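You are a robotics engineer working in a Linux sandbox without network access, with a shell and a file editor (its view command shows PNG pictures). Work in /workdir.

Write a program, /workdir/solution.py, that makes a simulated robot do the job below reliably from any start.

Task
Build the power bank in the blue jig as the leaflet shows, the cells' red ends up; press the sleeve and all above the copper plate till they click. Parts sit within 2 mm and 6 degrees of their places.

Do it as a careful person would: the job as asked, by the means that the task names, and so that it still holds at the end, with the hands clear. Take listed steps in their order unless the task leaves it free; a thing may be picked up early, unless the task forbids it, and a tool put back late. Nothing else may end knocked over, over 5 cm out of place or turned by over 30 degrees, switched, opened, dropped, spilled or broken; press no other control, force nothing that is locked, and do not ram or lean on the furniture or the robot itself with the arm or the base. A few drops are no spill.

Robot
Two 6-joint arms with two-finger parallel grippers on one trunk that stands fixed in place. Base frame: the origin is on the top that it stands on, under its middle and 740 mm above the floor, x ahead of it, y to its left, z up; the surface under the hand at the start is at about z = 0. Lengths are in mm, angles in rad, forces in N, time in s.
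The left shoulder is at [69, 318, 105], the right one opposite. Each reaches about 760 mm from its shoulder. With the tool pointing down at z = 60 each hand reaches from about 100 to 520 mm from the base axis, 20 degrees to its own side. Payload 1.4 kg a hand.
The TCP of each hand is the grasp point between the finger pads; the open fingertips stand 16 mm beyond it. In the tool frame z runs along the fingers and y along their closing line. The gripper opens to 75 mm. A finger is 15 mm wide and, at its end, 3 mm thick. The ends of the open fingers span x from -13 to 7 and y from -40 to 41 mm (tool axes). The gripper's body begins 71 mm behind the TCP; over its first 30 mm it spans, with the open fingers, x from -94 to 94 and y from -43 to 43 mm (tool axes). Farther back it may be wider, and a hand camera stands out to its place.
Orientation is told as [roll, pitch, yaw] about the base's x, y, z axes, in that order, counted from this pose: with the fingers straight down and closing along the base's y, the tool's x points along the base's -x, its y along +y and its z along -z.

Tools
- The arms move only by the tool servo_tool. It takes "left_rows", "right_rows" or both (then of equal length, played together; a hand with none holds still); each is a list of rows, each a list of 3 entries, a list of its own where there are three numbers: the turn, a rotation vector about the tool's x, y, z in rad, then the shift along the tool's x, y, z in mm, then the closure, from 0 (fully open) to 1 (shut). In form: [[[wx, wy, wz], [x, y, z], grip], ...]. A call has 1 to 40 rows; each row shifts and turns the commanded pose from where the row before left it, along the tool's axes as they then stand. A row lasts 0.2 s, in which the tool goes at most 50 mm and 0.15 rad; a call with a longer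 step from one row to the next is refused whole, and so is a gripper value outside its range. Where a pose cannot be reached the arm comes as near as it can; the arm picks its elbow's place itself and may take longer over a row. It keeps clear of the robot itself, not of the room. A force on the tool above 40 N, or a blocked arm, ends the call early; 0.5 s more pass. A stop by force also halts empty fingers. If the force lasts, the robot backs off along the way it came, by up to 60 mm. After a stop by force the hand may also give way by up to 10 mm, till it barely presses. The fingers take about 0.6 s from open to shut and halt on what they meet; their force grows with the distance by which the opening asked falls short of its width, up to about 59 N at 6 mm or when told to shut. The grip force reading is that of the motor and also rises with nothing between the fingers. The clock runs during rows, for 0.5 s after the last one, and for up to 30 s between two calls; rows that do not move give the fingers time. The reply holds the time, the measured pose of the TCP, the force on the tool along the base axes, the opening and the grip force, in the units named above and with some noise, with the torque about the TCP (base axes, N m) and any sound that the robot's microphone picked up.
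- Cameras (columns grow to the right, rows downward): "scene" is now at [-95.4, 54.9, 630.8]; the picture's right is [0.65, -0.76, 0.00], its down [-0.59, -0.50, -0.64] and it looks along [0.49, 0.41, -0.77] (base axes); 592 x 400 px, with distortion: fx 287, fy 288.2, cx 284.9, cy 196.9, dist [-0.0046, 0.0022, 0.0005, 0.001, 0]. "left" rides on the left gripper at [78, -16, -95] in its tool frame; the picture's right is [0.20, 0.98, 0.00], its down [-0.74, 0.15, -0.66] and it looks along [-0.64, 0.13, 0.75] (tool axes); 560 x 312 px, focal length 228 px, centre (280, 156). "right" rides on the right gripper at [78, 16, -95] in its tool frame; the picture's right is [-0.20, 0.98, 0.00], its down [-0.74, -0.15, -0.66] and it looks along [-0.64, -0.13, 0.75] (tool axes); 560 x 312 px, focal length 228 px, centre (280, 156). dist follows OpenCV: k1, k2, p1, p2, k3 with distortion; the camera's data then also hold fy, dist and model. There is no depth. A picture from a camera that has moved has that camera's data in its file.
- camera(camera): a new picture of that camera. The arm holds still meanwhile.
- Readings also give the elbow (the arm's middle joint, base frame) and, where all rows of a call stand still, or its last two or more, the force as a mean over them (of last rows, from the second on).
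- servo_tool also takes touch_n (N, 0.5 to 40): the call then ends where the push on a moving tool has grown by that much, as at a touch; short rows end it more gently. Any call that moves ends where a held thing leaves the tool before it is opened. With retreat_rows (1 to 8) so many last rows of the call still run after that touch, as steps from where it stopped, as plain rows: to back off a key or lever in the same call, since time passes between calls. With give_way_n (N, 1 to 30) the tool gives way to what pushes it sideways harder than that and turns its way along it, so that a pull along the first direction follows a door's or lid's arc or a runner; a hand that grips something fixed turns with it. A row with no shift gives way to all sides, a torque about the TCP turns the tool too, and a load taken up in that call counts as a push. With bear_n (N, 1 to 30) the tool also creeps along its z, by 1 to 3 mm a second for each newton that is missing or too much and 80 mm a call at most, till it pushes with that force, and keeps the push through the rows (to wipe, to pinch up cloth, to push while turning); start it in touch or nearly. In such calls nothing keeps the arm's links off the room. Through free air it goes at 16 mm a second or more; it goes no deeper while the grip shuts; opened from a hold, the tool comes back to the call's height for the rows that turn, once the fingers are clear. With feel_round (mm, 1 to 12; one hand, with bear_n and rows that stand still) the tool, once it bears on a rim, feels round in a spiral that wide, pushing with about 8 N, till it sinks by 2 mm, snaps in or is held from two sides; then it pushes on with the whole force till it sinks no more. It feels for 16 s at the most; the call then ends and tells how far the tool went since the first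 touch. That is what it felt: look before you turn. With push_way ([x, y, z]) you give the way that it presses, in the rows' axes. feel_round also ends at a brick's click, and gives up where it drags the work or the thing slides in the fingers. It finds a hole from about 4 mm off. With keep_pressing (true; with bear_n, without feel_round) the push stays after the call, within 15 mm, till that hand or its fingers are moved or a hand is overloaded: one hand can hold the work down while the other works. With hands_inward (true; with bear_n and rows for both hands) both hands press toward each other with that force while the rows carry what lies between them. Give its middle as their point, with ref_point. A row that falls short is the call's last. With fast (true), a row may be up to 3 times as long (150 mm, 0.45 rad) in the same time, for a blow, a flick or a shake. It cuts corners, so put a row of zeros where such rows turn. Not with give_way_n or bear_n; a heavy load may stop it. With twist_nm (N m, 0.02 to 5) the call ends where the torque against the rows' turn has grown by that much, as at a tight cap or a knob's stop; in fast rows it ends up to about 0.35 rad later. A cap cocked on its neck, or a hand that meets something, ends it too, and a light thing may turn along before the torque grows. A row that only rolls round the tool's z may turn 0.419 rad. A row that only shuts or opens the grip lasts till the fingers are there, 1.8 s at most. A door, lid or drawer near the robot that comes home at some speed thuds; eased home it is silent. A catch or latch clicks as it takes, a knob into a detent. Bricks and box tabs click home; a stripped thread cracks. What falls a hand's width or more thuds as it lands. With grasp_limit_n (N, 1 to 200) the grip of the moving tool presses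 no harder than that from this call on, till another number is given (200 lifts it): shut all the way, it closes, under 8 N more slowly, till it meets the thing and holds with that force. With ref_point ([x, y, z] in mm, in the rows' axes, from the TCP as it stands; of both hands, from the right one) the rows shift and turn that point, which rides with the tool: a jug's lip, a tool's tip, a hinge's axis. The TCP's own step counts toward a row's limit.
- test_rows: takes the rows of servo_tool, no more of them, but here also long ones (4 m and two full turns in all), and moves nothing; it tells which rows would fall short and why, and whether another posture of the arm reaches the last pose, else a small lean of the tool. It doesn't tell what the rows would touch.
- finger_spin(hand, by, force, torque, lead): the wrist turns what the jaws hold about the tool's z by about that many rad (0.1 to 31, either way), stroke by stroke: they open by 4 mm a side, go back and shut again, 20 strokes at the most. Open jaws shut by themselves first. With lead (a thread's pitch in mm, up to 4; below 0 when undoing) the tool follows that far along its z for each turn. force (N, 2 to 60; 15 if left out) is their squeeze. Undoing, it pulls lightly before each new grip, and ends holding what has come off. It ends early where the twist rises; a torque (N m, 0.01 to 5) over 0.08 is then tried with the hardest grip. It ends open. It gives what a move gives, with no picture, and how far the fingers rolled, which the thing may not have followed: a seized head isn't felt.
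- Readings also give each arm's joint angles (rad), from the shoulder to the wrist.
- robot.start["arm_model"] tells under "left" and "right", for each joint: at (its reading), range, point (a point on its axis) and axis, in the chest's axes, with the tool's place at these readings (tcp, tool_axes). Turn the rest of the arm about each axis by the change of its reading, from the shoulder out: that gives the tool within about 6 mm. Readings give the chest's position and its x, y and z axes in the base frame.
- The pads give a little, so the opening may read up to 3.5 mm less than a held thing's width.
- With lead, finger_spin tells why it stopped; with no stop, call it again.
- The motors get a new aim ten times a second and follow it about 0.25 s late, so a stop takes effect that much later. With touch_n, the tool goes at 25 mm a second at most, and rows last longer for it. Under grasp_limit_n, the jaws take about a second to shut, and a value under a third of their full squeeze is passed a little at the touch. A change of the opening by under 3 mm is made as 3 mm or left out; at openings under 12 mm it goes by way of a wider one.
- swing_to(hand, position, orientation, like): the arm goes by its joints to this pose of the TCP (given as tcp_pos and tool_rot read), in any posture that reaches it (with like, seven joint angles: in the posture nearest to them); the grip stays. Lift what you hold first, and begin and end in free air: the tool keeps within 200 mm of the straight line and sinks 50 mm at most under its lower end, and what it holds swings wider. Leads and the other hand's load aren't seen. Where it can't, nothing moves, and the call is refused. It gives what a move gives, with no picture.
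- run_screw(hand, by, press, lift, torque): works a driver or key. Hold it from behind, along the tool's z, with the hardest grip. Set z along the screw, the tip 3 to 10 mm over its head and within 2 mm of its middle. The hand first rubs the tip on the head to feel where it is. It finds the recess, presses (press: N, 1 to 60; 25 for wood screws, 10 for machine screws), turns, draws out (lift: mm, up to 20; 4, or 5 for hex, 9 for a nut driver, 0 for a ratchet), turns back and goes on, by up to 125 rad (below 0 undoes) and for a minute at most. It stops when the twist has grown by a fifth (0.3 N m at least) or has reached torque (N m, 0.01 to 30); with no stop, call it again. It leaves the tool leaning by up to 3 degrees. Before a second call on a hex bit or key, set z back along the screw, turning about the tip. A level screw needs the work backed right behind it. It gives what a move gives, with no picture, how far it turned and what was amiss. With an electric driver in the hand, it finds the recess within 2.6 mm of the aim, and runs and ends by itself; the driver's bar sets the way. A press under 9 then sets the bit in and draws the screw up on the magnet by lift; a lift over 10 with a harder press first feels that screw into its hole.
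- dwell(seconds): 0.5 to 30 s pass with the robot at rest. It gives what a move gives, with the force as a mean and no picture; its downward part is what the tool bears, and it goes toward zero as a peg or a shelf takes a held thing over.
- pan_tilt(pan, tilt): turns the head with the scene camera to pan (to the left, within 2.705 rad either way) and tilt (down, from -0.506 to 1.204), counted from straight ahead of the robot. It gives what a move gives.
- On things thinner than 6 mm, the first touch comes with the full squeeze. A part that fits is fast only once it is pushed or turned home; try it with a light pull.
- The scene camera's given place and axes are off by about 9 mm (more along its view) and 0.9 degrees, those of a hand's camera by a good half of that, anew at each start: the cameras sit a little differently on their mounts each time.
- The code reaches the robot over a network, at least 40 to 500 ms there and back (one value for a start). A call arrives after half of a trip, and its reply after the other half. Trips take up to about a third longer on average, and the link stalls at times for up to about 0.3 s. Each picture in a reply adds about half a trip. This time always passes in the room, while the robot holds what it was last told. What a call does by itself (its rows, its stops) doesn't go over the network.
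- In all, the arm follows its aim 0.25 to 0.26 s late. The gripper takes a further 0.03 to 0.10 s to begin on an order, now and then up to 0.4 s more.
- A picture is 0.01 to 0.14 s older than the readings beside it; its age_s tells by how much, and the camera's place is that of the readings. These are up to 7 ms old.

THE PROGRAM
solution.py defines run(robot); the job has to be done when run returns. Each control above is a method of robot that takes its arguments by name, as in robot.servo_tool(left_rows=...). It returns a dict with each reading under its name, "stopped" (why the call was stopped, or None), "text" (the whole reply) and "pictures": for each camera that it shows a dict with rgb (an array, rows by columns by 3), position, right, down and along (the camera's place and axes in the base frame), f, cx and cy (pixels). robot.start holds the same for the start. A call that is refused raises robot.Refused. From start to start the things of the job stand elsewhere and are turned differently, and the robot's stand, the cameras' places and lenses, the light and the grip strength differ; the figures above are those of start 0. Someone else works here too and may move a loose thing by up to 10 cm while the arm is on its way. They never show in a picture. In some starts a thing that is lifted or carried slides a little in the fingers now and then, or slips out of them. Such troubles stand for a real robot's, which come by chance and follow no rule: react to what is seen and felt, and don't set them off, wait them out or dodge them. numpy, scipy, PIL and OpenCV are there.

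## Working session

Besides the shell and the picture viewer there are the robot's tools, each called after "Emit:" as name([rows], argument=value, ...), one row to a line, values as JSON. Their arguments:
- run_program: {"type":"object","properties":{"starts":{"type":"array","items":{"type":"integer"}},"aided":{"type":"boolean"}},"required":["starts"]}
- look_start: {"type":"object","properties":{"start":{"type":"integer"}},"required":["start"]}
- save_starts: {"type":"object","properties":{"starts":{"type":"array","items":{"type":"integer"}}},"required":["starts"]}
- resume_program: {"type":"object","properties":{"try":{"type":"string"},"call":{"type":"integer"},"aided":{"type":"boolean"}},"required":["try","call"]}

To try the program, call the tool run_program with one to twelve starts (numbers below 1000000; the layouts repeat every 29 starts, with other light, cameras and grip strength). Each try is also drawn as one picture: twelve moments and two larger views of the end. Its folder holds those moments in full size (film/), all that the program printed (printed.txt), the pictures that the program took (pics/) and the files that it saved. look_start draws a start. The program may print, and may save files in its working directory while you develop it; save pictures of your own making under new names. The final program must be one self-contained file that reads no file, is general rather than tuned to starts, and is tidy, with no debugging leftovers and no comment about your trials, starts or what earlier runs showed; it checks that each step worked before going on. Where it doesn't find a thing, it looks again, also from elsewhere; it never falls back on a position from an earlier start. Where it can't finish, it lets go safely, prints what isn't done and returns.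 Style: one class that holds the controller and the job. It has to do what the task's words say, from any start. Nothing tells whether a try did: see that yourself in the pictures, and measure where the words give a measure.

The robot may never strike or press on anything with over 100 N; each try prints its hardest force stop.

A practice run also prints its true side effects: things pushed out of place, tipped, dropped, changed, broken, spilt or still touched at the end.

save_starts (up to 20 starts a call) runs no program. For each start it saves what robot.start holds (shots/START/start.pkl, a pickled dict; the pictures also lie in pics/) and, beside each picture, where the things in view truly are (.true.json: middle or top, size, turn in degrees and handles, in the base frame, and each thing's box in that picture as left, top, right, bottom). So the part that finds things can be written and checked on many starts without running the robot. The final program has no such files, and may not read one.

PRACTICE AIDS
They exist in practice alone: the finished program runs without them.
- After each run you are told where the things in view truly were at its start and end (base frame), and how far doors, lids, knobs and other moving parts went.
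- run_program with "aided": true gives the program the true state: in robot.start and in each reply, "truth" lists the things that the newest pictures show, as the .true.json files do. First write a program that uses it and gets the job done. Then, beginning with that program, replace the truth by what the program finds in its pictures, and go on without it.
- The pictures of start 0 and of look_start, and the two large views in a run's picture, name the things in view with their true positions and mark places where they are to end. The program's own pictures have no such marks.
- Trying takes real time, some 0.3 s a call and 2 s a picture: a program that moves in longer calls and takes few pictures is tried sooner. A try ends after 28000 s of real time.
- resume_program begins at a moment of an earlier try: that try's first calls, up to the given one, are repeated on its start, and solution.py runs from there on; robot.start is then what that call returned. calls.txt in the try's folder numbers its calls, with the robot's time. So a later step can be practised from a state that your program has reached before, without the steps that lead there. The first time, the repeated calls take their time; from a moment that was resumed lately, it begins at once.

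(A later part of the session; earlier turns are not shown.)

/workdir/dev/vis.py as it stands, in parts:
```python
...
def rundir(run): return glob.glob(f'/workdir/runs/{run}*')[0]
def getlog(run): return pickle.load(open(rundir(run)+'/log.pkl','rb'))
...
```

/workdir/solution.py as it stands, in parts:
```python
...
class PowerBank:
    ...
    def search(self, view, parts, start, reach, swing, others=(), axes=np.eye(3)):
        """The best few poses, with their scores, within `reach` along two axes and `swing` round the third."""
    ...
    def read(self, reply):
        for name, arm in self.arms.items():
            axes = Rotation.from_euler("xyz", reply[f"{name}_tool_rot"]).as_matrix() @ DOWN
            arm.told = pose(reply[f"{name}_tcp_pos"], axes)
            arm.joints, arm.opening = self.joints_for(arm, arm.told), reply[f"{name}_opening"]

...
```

```bash
cd /workdir; for r in 29 31; do echo == $r; sed -n '/MARK.*surveyed/,$p' runs/013_start$r/log.txt | grep -v -E "^  (sight|guess)|PIC" | cut -c1-330; done
```

```text
== 29
== MARK 52 surveyed cpu 33 wall 163
PLAN bottom cap left 5.89 [366.94 407.77  -0.11] [ 0.  0. -1.] 73
  spot bottom cap 0.59 1.0 [-0.05 -0.06 -0.09  0.72 -0.24 -0.06]
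  spot bottom cap 0.56 1.0 [-0.05 -0.06 -0.13  0.54 -0.63  0.55]
  at grasp [-0.02  0.02 -0.   -0.02 -0.94  0.98]
   #60 l n=1 {'grasp_limit_n': 45} pos [366.9, 414.2, 15.5] F [-2.4, -1.1, 0.1] op 55.0  
  load bottom cap 0.53 0.52 699 [-0.4  -0.04 -0.03  1.06  0.21 -0.28]
  stack 0.46 197 [ 0.1  -0.03 -0.18  0.69  0.94 -0.43] jig 0.46 197 [ 0.01  0.   -0.04  0.22  0.01 -0.02]
  load bottom cap 0.51 0.5 697 [-0.24  0.31 -0.09  0.13  0.08  0.09]
  stack 0.54 283 [ 0.06 -0.13  0.14  0.8   0.37  1.26] jig 0.54 284 [-0.    0.   -0.    0.01 -0.03  0.1 ]
  miss [ 0.04 -0.58  0.   -0.03 -1.08 -4.82]
  load bottom cap 0.52 0.5 694 [-0.24 -0.11  0.01  0.02 -0.01 -0.01]
  stack 0.57 291 [ 0.2  -0.07 -0.24  0.46  0.75  0.64] jig 0.57 291 [ 0.04  0.   -0.02  0.01  0.01  0.04]
  miss [ 0.11 -0.32 -0.5  -0.28 -0.04 -5.7 ]
== MARK 67 aimed bottom cap cpu 35 wall 186
  down 0.0 [ 0.05 -0.08  0.16 -0.85 -0.86  2.29]
   #69 l n=2 {'bear_n': 8, 'feel_round': 3, 'push_way': [0.006974488315956232, 0.0165947387783306, 0.999837972452341]} pos [258.8, 419.4, 28.0] F [1.6, 1.8, 12.1] op 55.0  {'the left tool went since the first touch': [0.0, -0.3, 0.2]}
  felt [-0.16 -0.39 -0.07 -0.83 -1.35  2.09]
  stack 0.49 1136 [ 0.11 -0.13 -0.25  1.03  0.22  1.72] bottom cap 0.5 711 [ 0.    0.01 -0.02  0.14  0.1   0.22]
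== MARK 73 built bottom cap cpu 35 wall 216
PLAN spring plate left 6.92 [272.   269.48  16.69] [ 0.  0. -1.] 62
  NEW button 93 0.14 [113.14 161.65   4.27] 0.0 [('button', 82)]
  NEW button 95 0.03 [112.23 160.37   3.59] 0.0 []
  spot spring plate 0.86 1.0 [-0.01 -0.01  0.   -0.11  0.04  0.25]
  spot spring plate 0.42 1.0 [-0.04 -0.01 -0.04 -0.26 -0.04  0.55]
  at grasp [ 0.    0.19 -0.17  2.1  -1.77 -2.23]
   #82 l n=1 {'grasp_limit_n': 30} pos [270.0, 268.6, 30.0] F [0.0, 1.2, 1.2] op 44.3  
  load spring plate 0.63 0.37 275 [ 0.07 -0.22 -0.07  0.17  0.22 -1.27]
  stack 0.45 500 [ 0.08 -0.11  0.12  1.22  1.33  0.43] bottom cap 0.47 293 [-0.01  0.01 -0.   -0.07  0.2   0.06]
  load spring plate 0.65 0.38 274 [ 0.05  0.16 -0.02 -0.    0.06  0.02]
  stack 0.49 584 [ 0.1  -0.06  0.09  0.99  0.82  0.82] bottom cap 0.58 317 [-0.02  0.03 -0.12  0.15 -0.02  0.26]
  miss [  0.11  -0.07  -0.42  -2.31  -4.04 -11.09]
  load spring plate 0.65 0.38 274 [-0.02 -0.04 -0.03  0.02  0.01 -0.06]
  stack 0.45 553 [ 0.14 -0.07 -0.36  1.21  0.29  0.93] bottom cap 0.55 306 [-0.02  0.02  0.12 -0.12  0.    0.23]
  miss [ -0.34  -0.34  -0.4   -2.36  -2.87 -11.13]
  load spring plate 0.65 0.39 275 [-0.06  0.05 -0.05 -0.    0.04  0.01]
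  stack 0.45 567 [ 0.11 -0.04 -0.52  0.81  0.34  0.75] bottom cap 0.48 301 [-0.03  0.02  0.01  0.19  0.08  0.26]
  miss [ -0.63   0.23  -0.14  -2.25  -2.65 -11.53]
== MARK 92 aimed spring plate cpu 37 wall 249
  down 6.7 [ 0.77 -0.53  0.09  0.78  1.89 10.73]
   #94 l n=2 {'bear_n': 8, 'feel_round': 3, 'push_way': [0.0006108256836087282, -0.0005716987098839472, 0.9999996500262232]} pos [261.4, 424.3, 32.5] F [-2.3, -1.8, 10.8] op 44.3  {'the left tool went since the first touch': [0.3, -0.1, -0.6]}
  felt [-0.62 -1.48 -0.67  0.96  1.75  9.55]
  stack 0.27 1206 [ 0.2  -0.08 -0.09 -0.59  1.46  0.97] spring plate 0.16 234 [ 0.   -0.   -0.09  0.69 -0.02 -0.03]
== MARK 98 built spring plate cpu 37 wall 272
PLAN cell frame left 5.46 [367.94 498.73  -0.33] [ 0.  0. -1.] 62.3
  spot cell frame 0.84 1.0 [ 0.01  0.05 -0.14  0.02 -0.43  0.  ]
  spot cell frame 0.82 1.0 [ 0.01  0.08 -0.03 -0.53 -0.1  -0.06]
  at grasp [ 0.    0.55 -0.42  0.9   1.25 -0.49]
   #106 l n=1 {'grasp_limit_n': 45} pos [365.0, 504.3, 32.3] F [0.5, -0.4, 0.5] op 44.5  
  load cell frame 0.81 0.77 512 [-0.06 -0.28 -0.22  0.52  0.33 -0.56]
  stack 0.41 483 [ 0.09 -0.01 -0.09  0.2   1.01  0.07] bottom cap 0.56 217 [-0.02  0.01  0.05  0.38  1.23  0.09]
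  load cell frame 0.78 0.78 512 [-0.04 -0.05 -0.01 -0.02  0.02 -0.02]
  stack 0.47 392 [ 0.08 -0.08  0.13  0.56  1.05  1.12] bottom cap 0.48 180 [-0.01  0.02 -0.1  -0.03  0.22  0.16]
  miss [-0.2  -0.01 -0.3  -3.38 -7.15 -9.58]
  load cell frame 0.8 0.8 513 [-0.03  0.02 -0.01  0.01  0.03  0.02]
  stack 0.45 403 [ 0.02 -0.07  0.11  1.14  0.1   0.83] bottom cap 0.45 189 [ 0.02  0.   -0.09  0.54 -0.16 -0.06]
  miss [ -0.02  -0.04  -0.21  -0.64  -3.43 -10.02]
  load cell frame 0.77 0.77 513 [-0.01  0.03 -0.    0.06 -0.01 -0.06]
  stack 0.56 364 [ 0.02 -0.08  0.08  1.03  0.28  0.77] bottom cap 0.5 150 [-0.02  0.01 -0.32  0.22  0.08  0.11]
  miss [-0.06 -0.06 -0.38 -2.15 -0.24 -9.78]
== MARK 116 aimed cell frame cpu 39 wall 298
  down 0.0 [ 0.16 -0.14 -0.24  0.17  0.27  8.77]
   #118 l n=2 {'bear_n': 8, 'feel_round': 3, 'push_way': [-0.004834523185448669, 0.003362627611401832, 0.9999826599102178]} pos [259.7, 422.2, 52.3] F [-1.8, -0.1, 11.4] op 44.5  {'the left tool went since the first touch': [-0.7, -0.1, -1.2]}
  felt [-1.07 -0.68 -0.83 -0.84  0.91  7.21]
  stack 0.36 1176 [ 0.09 -0.19 -0.15  1.22  1.26  0.67] cell frame 0.32 655 [ 0.01 -0.01 -0.07 -1.2   0.56  0.08]
== MARK 122 built cell frame cpu 39 wall 327
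PLAN cell left 4.62 [152.32 399.19   0.04] [ 0.14  0.   -0.99] 35.3
  spot cell 0.6 1.0 [ 0.31 -0.    0.1   0.58  2.09  0.48]
  spot cell 0.6 1.0 [ 0.31 -0.    0.1   0.58  2.09  0.48]
  at grasp [ 0.27  0.07  0.46 -0.56  2.52 -0.8 ]
   #128 l n=1 {'grasp_limit_n': 45} pos [147.5, 413.8, 68.5] F [0.6, -0.5, 1.4] op 16.8  
  load cell 0.67 0.67 117 [ 0.04 -0.75  0.01  1.42  0.54 -0.84]
  stack 0.45 983 [-0.01  0.04 -0.2   0.62 -0.01  0.3 ] cell frame 0.39 506 [0.01 0.01 0.24 1.69 0.3  0.11]
  load cell 0.78 0.66 116 [-0.02 -0.58  0.01  0.69 -0.23 -1.16]
  stack 0.4 969 [ 0.04 -0.04 -0.11  0.79  0.22  0.4 ] cell frame 0.2 430 [-0.    0.02  0.05  1.65 -0.28  0.06]
  miss [  0.58   0.24  -0.12   0.34  -3.01 -40.09]
  load cell 0.77 0.5 115 [-0.03 -0.3   0.03  0.61 -0.13 -0.8 ]
  stack 0.4 972 [-0.01 -0.03 -0.15  1.   -0.11  0.39] cell frame 0.21 446 [-0.01  0.02 -0.02  1.79  0.06  0.07]
  miss [  0.22   0.19  -0.06   1.02  -1.67 -40.11]
  load cell 0.79 0.67 114 [-0.05 -0.2   0.02  0.41 -0.1  -0.57]
  stack 0.4 972 [-0.01 -0.06 -0.17  1.24 -0.05  0.52] cell frame 0.2 431 [-0.    0.01 -0.06  1.64 -0.09  0.07]
  miss [  0.2    0.03  -0.09   0.79  -1.6  -40.59]
== MARK 138 aimed cell cpu 41 wall 347
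  down 0.0 [-0.03 -0.43  0.09 -4.5   2.61 31.57]
  stack 0.31 1124 [ 0.09 -0.12 -0.16  1.46  0.6   0.42] cell 0.03 121 [ 0.   -0.    0.   -0.01 -0.12 -0.  ]
== MARK 143 built cell cpu 41 wall 355
PLAN cell left 5.08 [151.47 510.04   0.2 ] [ 0.14  0.   -0.99] 35.3
  NEW cell 101 0.04 [365.82 609.41   8.9 ] 0.0 []
  spot cell 0.66 1.0 [0.24 0.03 0.   0.16 1.23 0.41]
  spot cell 0.66 1.0 [0.24 0.03 0.   0.16 1.23 0.41]
  at grasp [ 0.58 -0.18 -0.14  0.3   4.88  0.61]
   #149 l n=1 {'grasp_limit_n': 45} pos [144.7, 524.5, 69.5] F [0.5, -2.0, 0.7] op 16.8  
  load cell 0.7 0.59 118 [ 0.31  0.33 -0.02  0.6   0.48 -0.76]
  stack 0.25 1050 [-0.   -0.03 -0.25  0.96 -1.34  0.2 ] cell frame 0.14 535 [ 0.01  0.    0.08  0.21 -0.16  0.01]
  load cell 0.66 0.5 118 [ 0.02 -0.01 -0.02  0.15 -0.01 -0.29]
  stack 0.25 950 [ 0.11 -0.16 -0.1   2.43 -0.35  0.44] cell frame 0.28 539 [ 0.02  0.02 -0.87  0.77 -0.45  0.05]
  miss [  0.85  -0.2   -1.21  -2.4   -3.35 -38.9 ]
  load cell 0.66 0.42 118 [-0.03 -0.04 -0.02  0.12 -0.02 -0.16]
  stack 0.24 948 [ 0.1  -0.16 -0.27  2.65 -0.56  0.45] cell frame 0.27 548 [ 0.01  0.01 -0.43  0.69 -0.47  0.03]
  miss [  0.62  -0.42   0.41  -2.52  -2.91 -37.24]
  load cell 0.66 0.4 118 [-0.04 -0.02 -0.01  0.06 -0.   -0.07]
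  stack 0.25 922 [ 0.07 -0.08 -0.09  1.44 -0.71  0.26] cell frame 0.27 548 [ 0.01  0.01 -0.05  1.37 -0.24  0.05]
  miss [  0.28  -0.2    0.53  -2.79  -1.1  -37.59]
== MARK 159 aimed cell cpu 43 wall 374
  down 0.0 [ 0.4  -2.1   0.74  4.09  1.57 28.81]
  stack 0.2 1008 [-0.05 -0.06 -0.11  1.02  0.31  0.27] cell 0.24 91 [-0.01  0.   -0.01  0.19  0.29 -0.02]
== MARK 164 built cell cpu 43 wall 382
== MARK 164 end cpu 43 wall 382
== 31
== MARK 69 surveyed cpu 42 wall 205
PLAN bottom cap left 13.14 [339.5   17.37  -0.65] [ 0.14  0.   -0.99] 63
  spot bottom cap 0.57 0.97 [ 0.04  0.03 -0.19 -0.48 -0.23 -0.21]
  spot bottom cap 0.55 1.0 [-0.05 -0.06 -0.15 -0.38 -0.94  0.64]
  at grasp [-0.11  0.03 -0.02 -0.76 -0.18 -0.38]
   #78 l n=1 {'grasp_limit_n': 45} pos [336.4, 17.0, 18.4] F [-0.4, 0.3, 1.3] op 55.1  
  load bottom cap 0.51 0.49 689 [-0.15 -0.16  0.   -0.47 -0.09 -0.31]
  stack 0.5 151 [ 0.   -0.02 -0.35  0.08  0.13  0.28] jig 0.5 151 [ 0.   -0.   -0.08 -0.03  0.05  0.02]
  load bottom cap 0.55 0.52 689 [-0.23  0.62  0.01  0.32 -0.04  0.01]
  stack 0.52 263 [-0.1  -0.06 -0.11  0.07 -0.37  0.8 ] jig 0.52 264 [-0.01 -0.   -0.01 -0.    0.01  0.04]
  miss [-0.85  0.37  0.17 -0.83  0.4  -9.05]
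  load bottom cap 0.49 0.44 688 [-0.16 -0.39  0.11 -0.12 -0.04 -0.11]
  stack 0.51 346 [-0.13 -0.09  0.08  0.73 -0.27  0.97] jig 0.51 346 [-0.01  0.    0.01  0.    0.01  0.05]
  miss [-0.11  0.2   0.04  0.11 -0.67 -3.5 ]
  load bottom cap 0.51 0.48 688 [-0.17  0.25 -0.05  0.05  0.03  0.12]
  stack 0.57 300 [-0.08 -0.07  0.08  0.73 -0.1   1.14] jig 0.57 300 [ 0.    0.01  0.01 -0.    0.02  0.06]
  miss [-0.11  0.29 -0.27 -0.68 -0.29 -4.36]
== MARK 88 aimed bottom cap cpu 45 wall 233
  down 0.0 [-0.23 -0.11  0.2  -1.38  0.42  1.33]
  stack 0.48 1094 [-0.23 -0.06  0.05  0.56 -0.21  1.52] bottom cap 0.51 717 [-0.01 -0.01  0.06  0.41  0.02  0.24]
== MARK 93 built bottom cap cpu 45 wall 239
PLAN spring plate right 8.29 [ 243.23 -184.73   16.81] [ 0.  0. -1.] 62
  NEW cell 73 0.06 [187.65 -13.76   8.9 ] 0.0 []
  spot spring plate 0.75 1.0 [-0.01 -0.12 -0.02  0.8   0.11  0.48]
  spot spring plate 0.45 1.0 [-0.04 -0.12 -0.21  0.88 -0.2   0.58]
  at grasp [ 0.18 -0.1  -0.2  -0.74 -0.65  0.59]
   #102 r n=1 {'grasp_limit_n': 30} pos [248.7, -190.3, 29.8] F [0.4, -0.4, -0.2] op 44.4  
  load spring plate 0.51 0.31 277 [ 0.04  0.57 -0.06  0.83  0.19 -1.31]
  stack 0.36 427 [ 0.01 -0.08 -0.12  0.05  0.33  0.44] bottom cap 0.37 251 [-0.   -0.    0.1  -0.36 -0.04 -0.01]
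  load spring plate 0.52 0.32 277 [ 0.06  0.07 -0.04  0.19  0.02 -0.3 ]
  stack 0.34 524 [ 0.03 -0.13 -0.41  0.71 -0.47  1.65] bottom cap 0.39 265 [-0.02 -0.02  0.13  0.11  0.24  0.29]
  miss [ -0.02  -0.16  -0.34   1.63  -1.59 -12.47]
  load spring plate 0.53 0.34 277 [ 0.04 -0.12 -0.03 -0.1  -0.02  0.06]
  stack 0.42 533 [-0.01 -0.18 -0.51  1.35 -0.86  1.74] bottom cap 0.34 270 [ 0.01 -0.   -0.25 -0.04  0.1   0.06]
  miss [ -0.08  -0.12  -0.55   0.91  -0.39 -10.58]
  load spring plate 0.54 0.32 277 [-0.    0.01  0.02  0.07  0.06 -0.11]
  stack 0.4 540 [-0.06 -0.19 -0.56  1.36 -1.04  1.69] bottom cap 0.37 285 [-0.04 -0.02  0.23 -0.09  0.48  0.25]
  miss [ -0.09  -0.19   0.31   0.11   0.77 -10.42]
== MARK 112 aimed spring plate cpu 47 wall 265
  down 6.0 [ 0.34 -0.15  0.06 -2.08 -1.24 10.9 ]
   #114 r n=2 {'bear_n': 8, 'feel_round': 3, 'push_way': [0.007549764254229464, 0.0014936714373936968, 0.9999703845641336]} pos [272.6, 0.7, 36.5] F [-2.4, -1.1, 12.1] op 44.4  {'the right tool went since the first touch': [0.8, 0.3, -0.7]}
  felt [-0.44 -0.72 -0.07 -0.34 -1.36  9.22]
  stack 0.24 1122 [ 0.08 -0.11 -0.07  0.11 -0.01  1.33] spring plate 0.08 269 [ 0.    0.    0.03 -0.16 -0.06 -0.  ]
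== MARK 118 built spring plate cpu 47 wall 287
PLAN cell frame left 7.29 [359.17 306.49  -0.16] [ 0.  0. -1.] 62.3
  spot cell frame 0.74 1.0 [ 0.03  0.07 -0.09  0.32 -0.32 -1.02]
  spot cell frame 0.77 1.0 [ 0.07  0.12 -0.27  0.3  -0.98 -1.26]
  at grasp [-0.51  0.   -0.    0.78  0.76  0.34]
   #127 l n=1 {'grasp_limit_n': 45} pos [357.5, 307.0, 34.0] F [-4.1, -1.4, 0.1] op 44.8  
  load cell frame 0.8 0.75 536 [-0.22 -0.6  -0.05 -2.46 -0.11 -0.03]
  stack 0.43 690 [-0.    0.   -0.55 -0.45  0.12  0.2 ] bottom cap 0.54 356 [-0.01 -0.   -0.26 -0.15 -0.08 -0.  ]
  load cell frame 0.75 0.72 537 [ 0.11  0.07 -0.02  0.09 -0.07 -0.09]
  stack 0.43 473 [-0.03 -0.01 -0.42  0.1   0.12  0.25] bottom cap 0.46 232 [-0.   -0.   -0.2  -0.12  0.06  0.  ]
  miss [  0.01   0.2   -0.06  -1.53   0.41 -12.04]
  load cell frame 0.77 0.75 536 [-0.    0.04 -0.02  0.04 -0.01 -0.02]
  stack 0.47 417 [-0.06  0.01 -0.45 -0.82 -0.29  0.41] bottom cap 0.46 195 [-0.   -0.   -0.04 -0.02  0.15  0.01]
  miss [-0.26  0.12  0.18 -0.75 -0.48 -9.81]
  load cell frame 0.75 0.73 537 [-0.04 -0.03  0.04 -0.03  0.05  0.03]
  stack 0.44 396 [-0.02  0.01 -0.44 -1.16 -0.13  0.55] bottom cap 0.37 182 [ 0.   -0.01 -0.08 -0.09  0.1   0.01]
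  miss [-0.05 -0.26  0.17  0.46  0.41 -9.59]
== MARK 137 aimed cell frame cpu 49 wall 318
  down 0.0 [-0.18  0.02  0.   -1.28 -0.87  8.81]
   #139 l n=2 {'bear_n': 8, 'feel_round': 3, 'push_way': [-0.008530459546346927, 0.0026116752838924976, 0.9999602044142245]} pos [257.4, 7.7, 56.6] F [-0.5, -2.5, 12.4] op 44.8  {'the left tool went since the first touch': [-0.6, -0.3, -0.5]}
  felt [-0.35 -0.2   0.   -0.99 -0.66  7.62]
  stack 0.22 1089 [-0.02 -0.17  0.29 -0.07  0.51  0.76] cell frame 0.2 602 [-0.   -0.03 -0.39 -1.02 -0.12  0.01]
== MARK 143 built cell frame cpu 49 wall 347
PLAN cell left 7.92 [191.81 -37.9   -0.16] [ 0.14  0.   -0.99] 35.3
  spot cell 0.64 0.86 [-0.13  0.04  0.44  1.06 -0.07  0.54]
  spot cell 0.64 0.86 [-0.13  0.04  0.44  1.06 -0.07  0.54]
  at grasp [ 0.12  0.18  0.19  0.68 -1.07 -1.53]
   #150 l n=1 {'grasp_limit_n': 45} pos [190.9, -38.7, 68.0] F [-2.6, 5.1, 0.8] op 17.0  
  load cell 0.67 0.26 105 [ 0.65 -0.88 -0.08  0.46 -0.3  -1.35]
  stack 0.21 1084 [ 0.01 -0.05  0.01  0.77  0.41  0.11] cell frame 0.17 380 [-0.01 -0.02  0.43 -0.87  0.65 -0.03]
  load cell 0.64 0.25 107 [ 0.12  0.09 -0.01  0.24 -0.16 -0.23]
  stack 0.34 960 [-0.06 -0.09 -0.1   0.8  -0.28  0.47] cell frame 0.21 287 [-0.01 -0.    0.14 -0.42  0.42 -0.02]
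  miss [ -0.03   0.08  -0.11  -0.81   0.61 -42.07]
  load cell 0.65 0.25 108 [-0.06 -0.23  0.02  0.25 -0.05 -0.18]
  stack 0.34 953 [-0.06 -0.09 -0.08  1.07 -0.28  0.43] cell frame 0.23 286 [-0.01 -0.01  0.07 -0.5   0.63 -0.03]
  miss [  0.18   0.06  -0.19  -0.88   0.56 -41.95]
  load cell 0.66 0.26 107 [ 0.   -0.03  0.01  0.1  -0.03 -0.16]
  stack 0.35 954 [-0.05 -0.05 -0.32  0.22 -0.5   0.4 ] cell frame 0.22 290 [-0.01 -0.02  0.05 -0.59  0.56 -0.02]
  miss [  0.13   0.34   0.1   -0.55   0.61 -42.17]
== MARK 160 aimed cell cpu 51 wall 366
  down 0.0 [-0.5  -7.67  0.75 28.55 -2.94 14.07]
  stack 0.22 1338 [-0.07 -0.02 -0.09 -0.4  -1.03  0.48] cell 0.02 104 [ 0.    0.    0.    0.16 -0.08  0.  ]
== MARK 165 built cell cpu 51 wall 374
PLAN cell left 7.01 [350.41 146.23  -0.04] [ 0.14  0.   -0.99] 35.3
  NEW cell 77 0.12 [308.75  25.56   8.93] 0.0 []
  spot cell 0.6 1.0 [ 0.08  0.04 -1.19 -0.55  0.48 -0.49]
  spot cell 0.6 1.0 [ 0.08  0.04 -1.19 -0.55  0.48 -0.49]
  at grasp [ 0.07  0.02  0.22  2.81 -1.91 -0.6 ]
   #172 l n=1 {'grasp_limit_n': 45} pos [349.3, 144.6, 67.8] F [-6.7, 4.3, 0.1] op 16.6  
  load cell 0.66 0.64 111 [-0.58 -0.1   0.05 -0.13 -0.32 -0.04]
  stack 0.45 1297 [ 0.06  0.03 -0.14 -0.92  0.07 -0.21] cell frame 0.13 524 [ 0.01 -0.   -0.01 -0.15 -0.1  -0.01]
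  load cell 0.66 0.26 111 [-0.1  -0.3   0.02  0.27 -0.05 -0.57]
  stack 0.46 1242 [-0.01  0.01 -0.04 -0.51 -0.39 -0.04] cell frame 0.11 483 [-0.    0.    0.08 -0.07  0.01  0.  ]
  miss [  0.01   0.38   0.27  -1.17   0.3  -47.97]
  load cell 0.66 0.26 114 [ 0.07 -0.11 -0.01  0.26 -0.1  -0.33]
  stack 0.44 1240 [-0.01  0.01 -0.02 -0.55 -0.34 -0.06] cell frame 0.12 483 [-0.    0.    0.06 -0.01  0.05  0.01]
  miss [  0.57   0.2    0.01  -1.16  -0.25 -47.83]
  load cell 0.66 0.26 114 [-0.   -0.22  0.    0.29 -0.06 -0.43]
  stack 0.46 1238 [ 0.05  0.03 -0.04 -0.52 -0.16 -0.3 ] cell frame 0.12 481 [ 0.    0.    0.07  0.12 -0.21  0.02]
  miss [  0.92   0.67  -0.01  -0.41  -0.87 -48.14]
== MARK 182 aimed cell cpu 53 wall 394
  down 6.0 [-2.   -0.82 -0.23 -3.35  3.46 40.91]
   #184 l n=2 {'bear_n': 8, 'feel_round': 3, 'push_way': [0.1263346957047073, 0.009777985670989992, 0.9919394818523031]} pos [249.2, 42.4, 129.8] F [-5.8, 5.5, 10.9] op 16.6  {'the left tool went since the first touch': [1.2, -0.3, 0.1]}
  felt [-2.39 -0.34 -0.28 -1.18  3.16 44.75]
   #186 l n=1 {} pos [247.1, 43.0, 131.6] F [0.5, -0.5, 0.8] op 24.8  {'left hand out of reach, approached as far as the arm can': "row 1 (row 1: the arm can't take that pose from this posture; short by 0.0 mm and 0.052 rad)"}
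  stack 0.38 1417 [-0.04  0.01 -0.19 -0.78 -0.49  0.06] cell 0.14 110 [-0.04  0.   -0.    0.11  1.25 -0.01]
== MARK 187 built cell cpu 54 wall 421
== MARK 187 end cpu 54 wall 421
```

View /workdir/runs/013_start29/film.png

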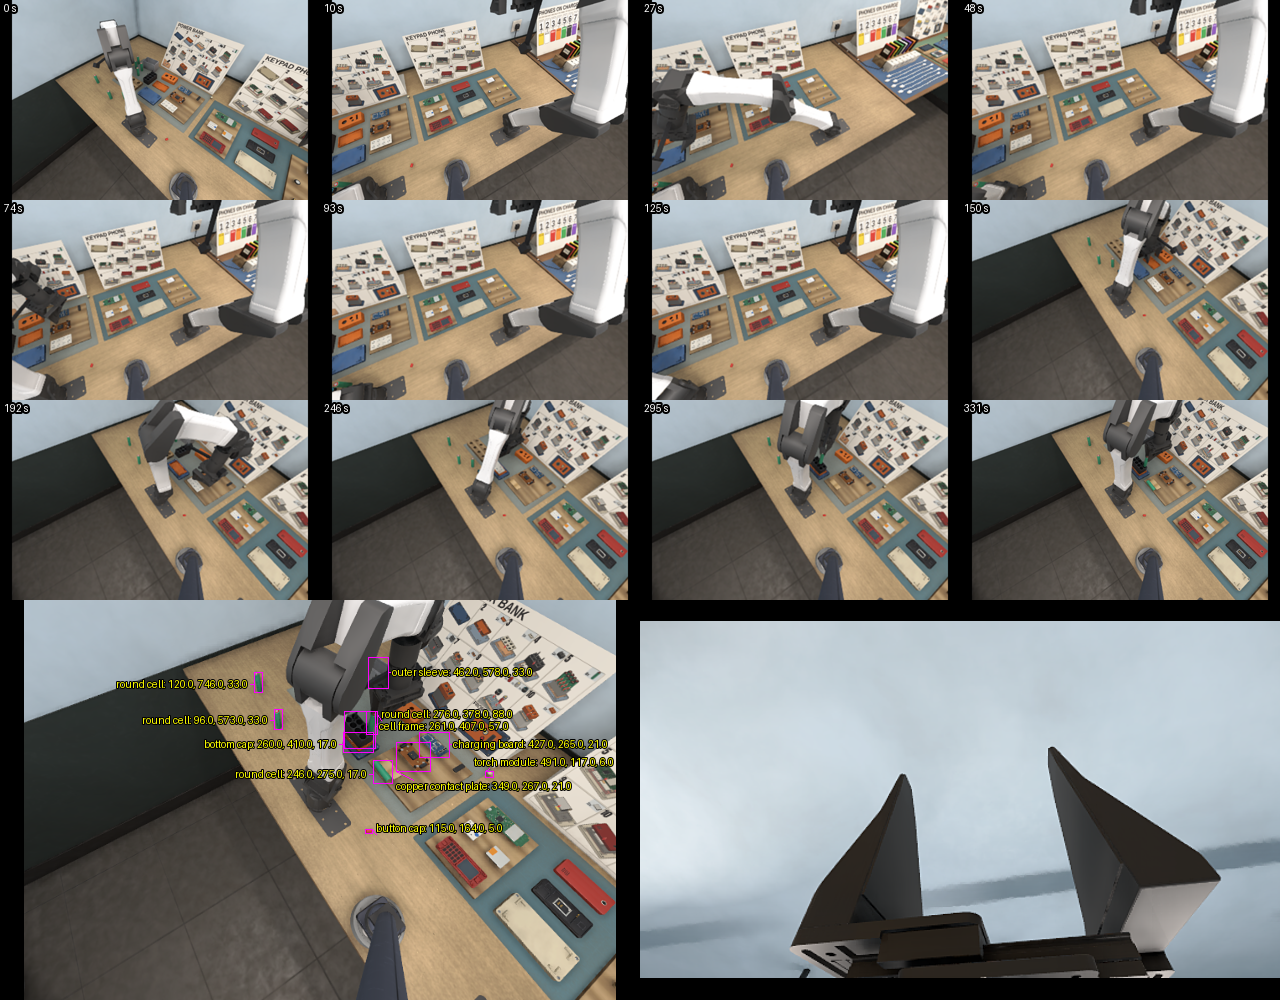

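```bash
cd /workdir && cat > tools/calls.py <<'E'
"""calls.py run first last [t]"""
import sys;A=sys.argv[1:];sys.argv=['x']
exec(open('/workdir/dev/vis.py').read())
L=getlog(A[0]);off=0
src=open(rundir(A[0])+'/solution.py').read()
import re
m=re.search(r'CALL0=(\d+)',src);off=int(m.group(1)) if m else 0
for k in range(int(A[1]),int(A[2])+1):
    if k-off>=len(L): break
    n,kw,r=L[k-off]
    if n!='servo_tool': print(k,n);continue
    h='left' if 'left_rows' in kw else 'right';R=kw[h+'_rows']
    print(k,h[0],'n',len(R),'t',r['clock'],'turn',np.degrees(np.sum([x[0] for x in R],0)),'shift',np.sum([x[1] for x in R],0),'pos',r[h+'_tcp_pos'],'rot',np.degrees(r[h+'_tool_rot']),'F',r[h+'_force'],'q',np.degrees(np.delete(r[h+'_joint angles'],2)).round(1),r['stopped'] or '')
    if 't' in A: print('    ',[l for l in r['text'].split('\n') if not l.startswith(('left_','right_','chest','head','clock')) and 'allow a turn' not in l])
E
python tools/calls.py 013_start29 76 94; python tools/calls.py 013_start29 69 69 t;python tools/calls.py 013_start29 94 94 t; python tools/calls.py 013_start29 118 118 t; python tools/calls.py 013_start31 114 114 t
```

```text
76 l n 3 t 192.8 turn [-0.15 -0.08  5.05] shift [-6.33  1.77  8.77] pos [267.0, 270.6, 95.8] rot [  2.52   0.92 -88.29] F [1.8, -0.9, 1.4] q [ 20.7 -12.8 122.7  68.1  91.8 -67.6] 
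77 camera
78 l n 5 t 195.5 turn [ 0.26  0.09 -0.09] shift [-2.44  1.38 44.94] pos [270.3, 268.9, 53.1] rot [  2.46   0.8  -88.41] F [0.2, 0.0, 1.6] q [ 20.8 -10.  130.5  57.5  91.8 -67.6] 
79 camera
80 l n 3 t 196.8 turn [ 0.13  0.08 -0.08] shift [-0.11 -0.68 13.22] pos [269.8, 268.8, 38.5] rot [  2.23   0.97 -88.41] F [-0.4, -0.5, 0.4] q [ 20.9  -8.5 132.8  54.1  91.8 -67.5] 
81 l n 3 t 198.0 turn [-0.1  -0.02 -0.12] shift [ 0.33 -0.69  7.39] pos [270.2, 268.4, 30.0] rot [  2.29   0.92 -88.29] F [2.5, -0.6, 1.6] q [ 20.9  -7.8 134.2  51.8  91.7 -67.4] 
82 l n 1 t 199.6 turn [0. 0. 0.] shift [0. 0. 0.] pos [270.0, 268.6, 30.0] rot [  2.29   0.92 -88.12] F [0.0, 1.2, 1.2] q [ 20.9  -7.8 134.2  51.8  91.8 -67.3] 
83 l n 6 t 201.4 turn [-0.13 -0.26 -0.36] shift [  0.45   1.83 -73.37] pos [268.5, 268.7, 100.8] rot [  2.01   0.97 -88.12] F [-1.1, 2.9, -2.5] q [ 21.  -11.8 120.9  69.5  91.7 -67.1] 
84 l n 40 t 210.0 turn [  -1.87    1.18 -182.16] shift [-3.66 73.16  8.83] pos [259.4, 423.2, 100.4] rot [-0.8  -2.58 93.97] F [-1.4, -0.2, 3.3] q [-39.3  -4.8 114.4  68.3  91.6  54.6] 
85 camera
86 l n 6 t 212.0 turn [-0.    0.19  0.6 ] shift [ 0.65 -1.94 66.51] pos [261.9, 426.1, 34.3] rot [-0.57 -2.52 93.91] F [-1.8, -0.6, 2.1] q [-39.4  -0.3 125.6  52.7  91.7  54.4] 
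87 camera
88 l n 1 t 213.0 turn [-0.07 -0.52  0.46] shift [ 3.4   1.34 -0.32] pos [261.7, 424.2, 34.8] rot [-0.4  -2.98 93.62] F [0.0, 3.2, 3.1] q [-38.8  -0.6 125.8  52.8  92.2  54.8] 
89 camera
90 l n 1 t 214.0 turn [0.3  0.11 0.6 ] shift [ 1.43  1.12 -0.62] pos [261.8, 424.2, 34.8] rot [-1.03 -3.21 93.11] F [-0.4, 0.6, 0.8] q [-38.8  -1.2 126.3  52.1  92.   54.2] 
91 camera
92 l n 1 t 215.0 turn [-0.08  0.22  0.33] shift [0.77 0.79 0.38] pos [261.5, 423.4, 34.6] rot [-1.15 -3.21 93.11] F [0.9, 1.6, 1.5] q [-38.8  -1.4 126.5  52.1  92.   54.2] 
93 l n 3 t 216.2 turn [-0.29  0.3   0.03] shift [0.43 0.24 7.44] pos [261.4, 424.5, 33.8] rot [-1.2  -3.21 93.11] F [-4.3, -2.6, 6.0] q [-39.   -1.3 126.6  51.8  91.9  54. ] 
94 l n 2 t 233.2 turn [0. 0. 0.] shift [0. 0. 0.] pos [261.4, 424.3, 32.5] rot [-2.01 -1.78 92.3 ] F [-2.3, -1.8, 10.8] q [-40.   -0.8 126.7  51.4  90.2  52.2] 
69 l n 2 t 179.7 turn [0. 0. 0.] shift [0. 0. 0.] pos [258.8, 419.4, 28.0] rot [-2.01 -2.58 93.28] F [1.6, 1.8, 12.1] q [-39.1  -2.2 129.   50.   91.   54.1] 
     ['the left tool went since the first touch: [0.0, -0.3, 0.2]']
94 l n 2 t 233.2 turn [0. 0. 0.] shift [0. 0. 0.] pos [261.4, 424.3, 32.5] rot [-2.01 -1.78 92.3 ] F [-2.3, -1.8, 10.8] q [-40.   -0.8 126.7  51.4  90.2  52.2] 
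     ['the left tool went since the first touch: [0.3, -0.1, -0.6]']
118 l n 2 t 277.3 turn [0. 0. 0.] shift [0. 0. 0.] pos [259.7, 422.2, 52.3] rot [-1.38 -1.03 92.3 ] F [-1.8, -0.1, 11.4] q [-40.   -2.  123.2  57.1  90.   52.3] 
     ['the left tool went since the first touch: [-0.7, -0.1, -1.2]']
114 r n 2 t 263.0 turn [0. 0. 0.] shift [0. 0. 0.] pos [272.6, 0.7, 36.5] rot [-0.06  3.38 91.5 ] F [-2.4, -1.1, 12.1] q [ 59.2  34.3  80.7  67.8  91.9 -32.2] 
     ['the right tool went since the first touch: [0.8, 0.3, -0.7]']
```

```bash
cd /workdir && cat > tools/sh.py <<'E'
"""sh.py run n1 n2 ... [crop=x0,y0,x1,y1] [cols=2]: tile show pictures"""
import sys,glob,cv2,numpy as np
d=glob.glob('/workdir/runs/'+sys.argv[1]+'*')[0];crop=(250,0,900,560);cols=2;sc=1;fs=[]
for a in sys.argv[2:]:
    if a.startswith('crop='): crop=eval(a[5:])
    elif a.startswith('cols='): cols=int(a[5:])
    elif a.startswith('sc='): sc=float(a[3:])
    elif '/' in a: r,n=a.split('/');fs.append(glob.glob('/workdir/runs/'+r+'*')[0]+'/show/%03d.png'%int(n))
    else: fs.append(d+'/show/%03d.png'%int(a))
ims=[cv2.resize(cv2.imread(f)[crop[1]:crop[3],crop[0]:crop[2]],None,fx=sc,fy=sc,interpolation=cv2.INTER_AREA if sc<1 else cv2.INTER_CUBIC) for f in fs];h,w=ims[0].shape[:2]
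M=np.zeros((h*((len(ims)+cols-1)//cols),w*cols,3),np.uint8)
for k,i in enumerate(ims): M[k//cols*h:k//cols*h+h,k%cols*w:k%cols*w+w]=i
cv2.imwrite('/workdir/view/a.png',M)
E
ls runs/013_start29/show | tr '\n' ' '; python tools/sh.py 013_start29 67 73 91 98
```

```text
055.png 057.png 063.png 065.png 067.png 070.png 073.png 077.png 079.png 085.png 087.png 089.png 091.png 095.png 098.png 101.png 103.png 109.png 111.png 113.png 115.png 119.png 122.png 125.png 131.png 133.png 135.png 137.png 140.png 143.png 146.png 152.png 154.png 156.png 158.png 161.png 164.png 
```

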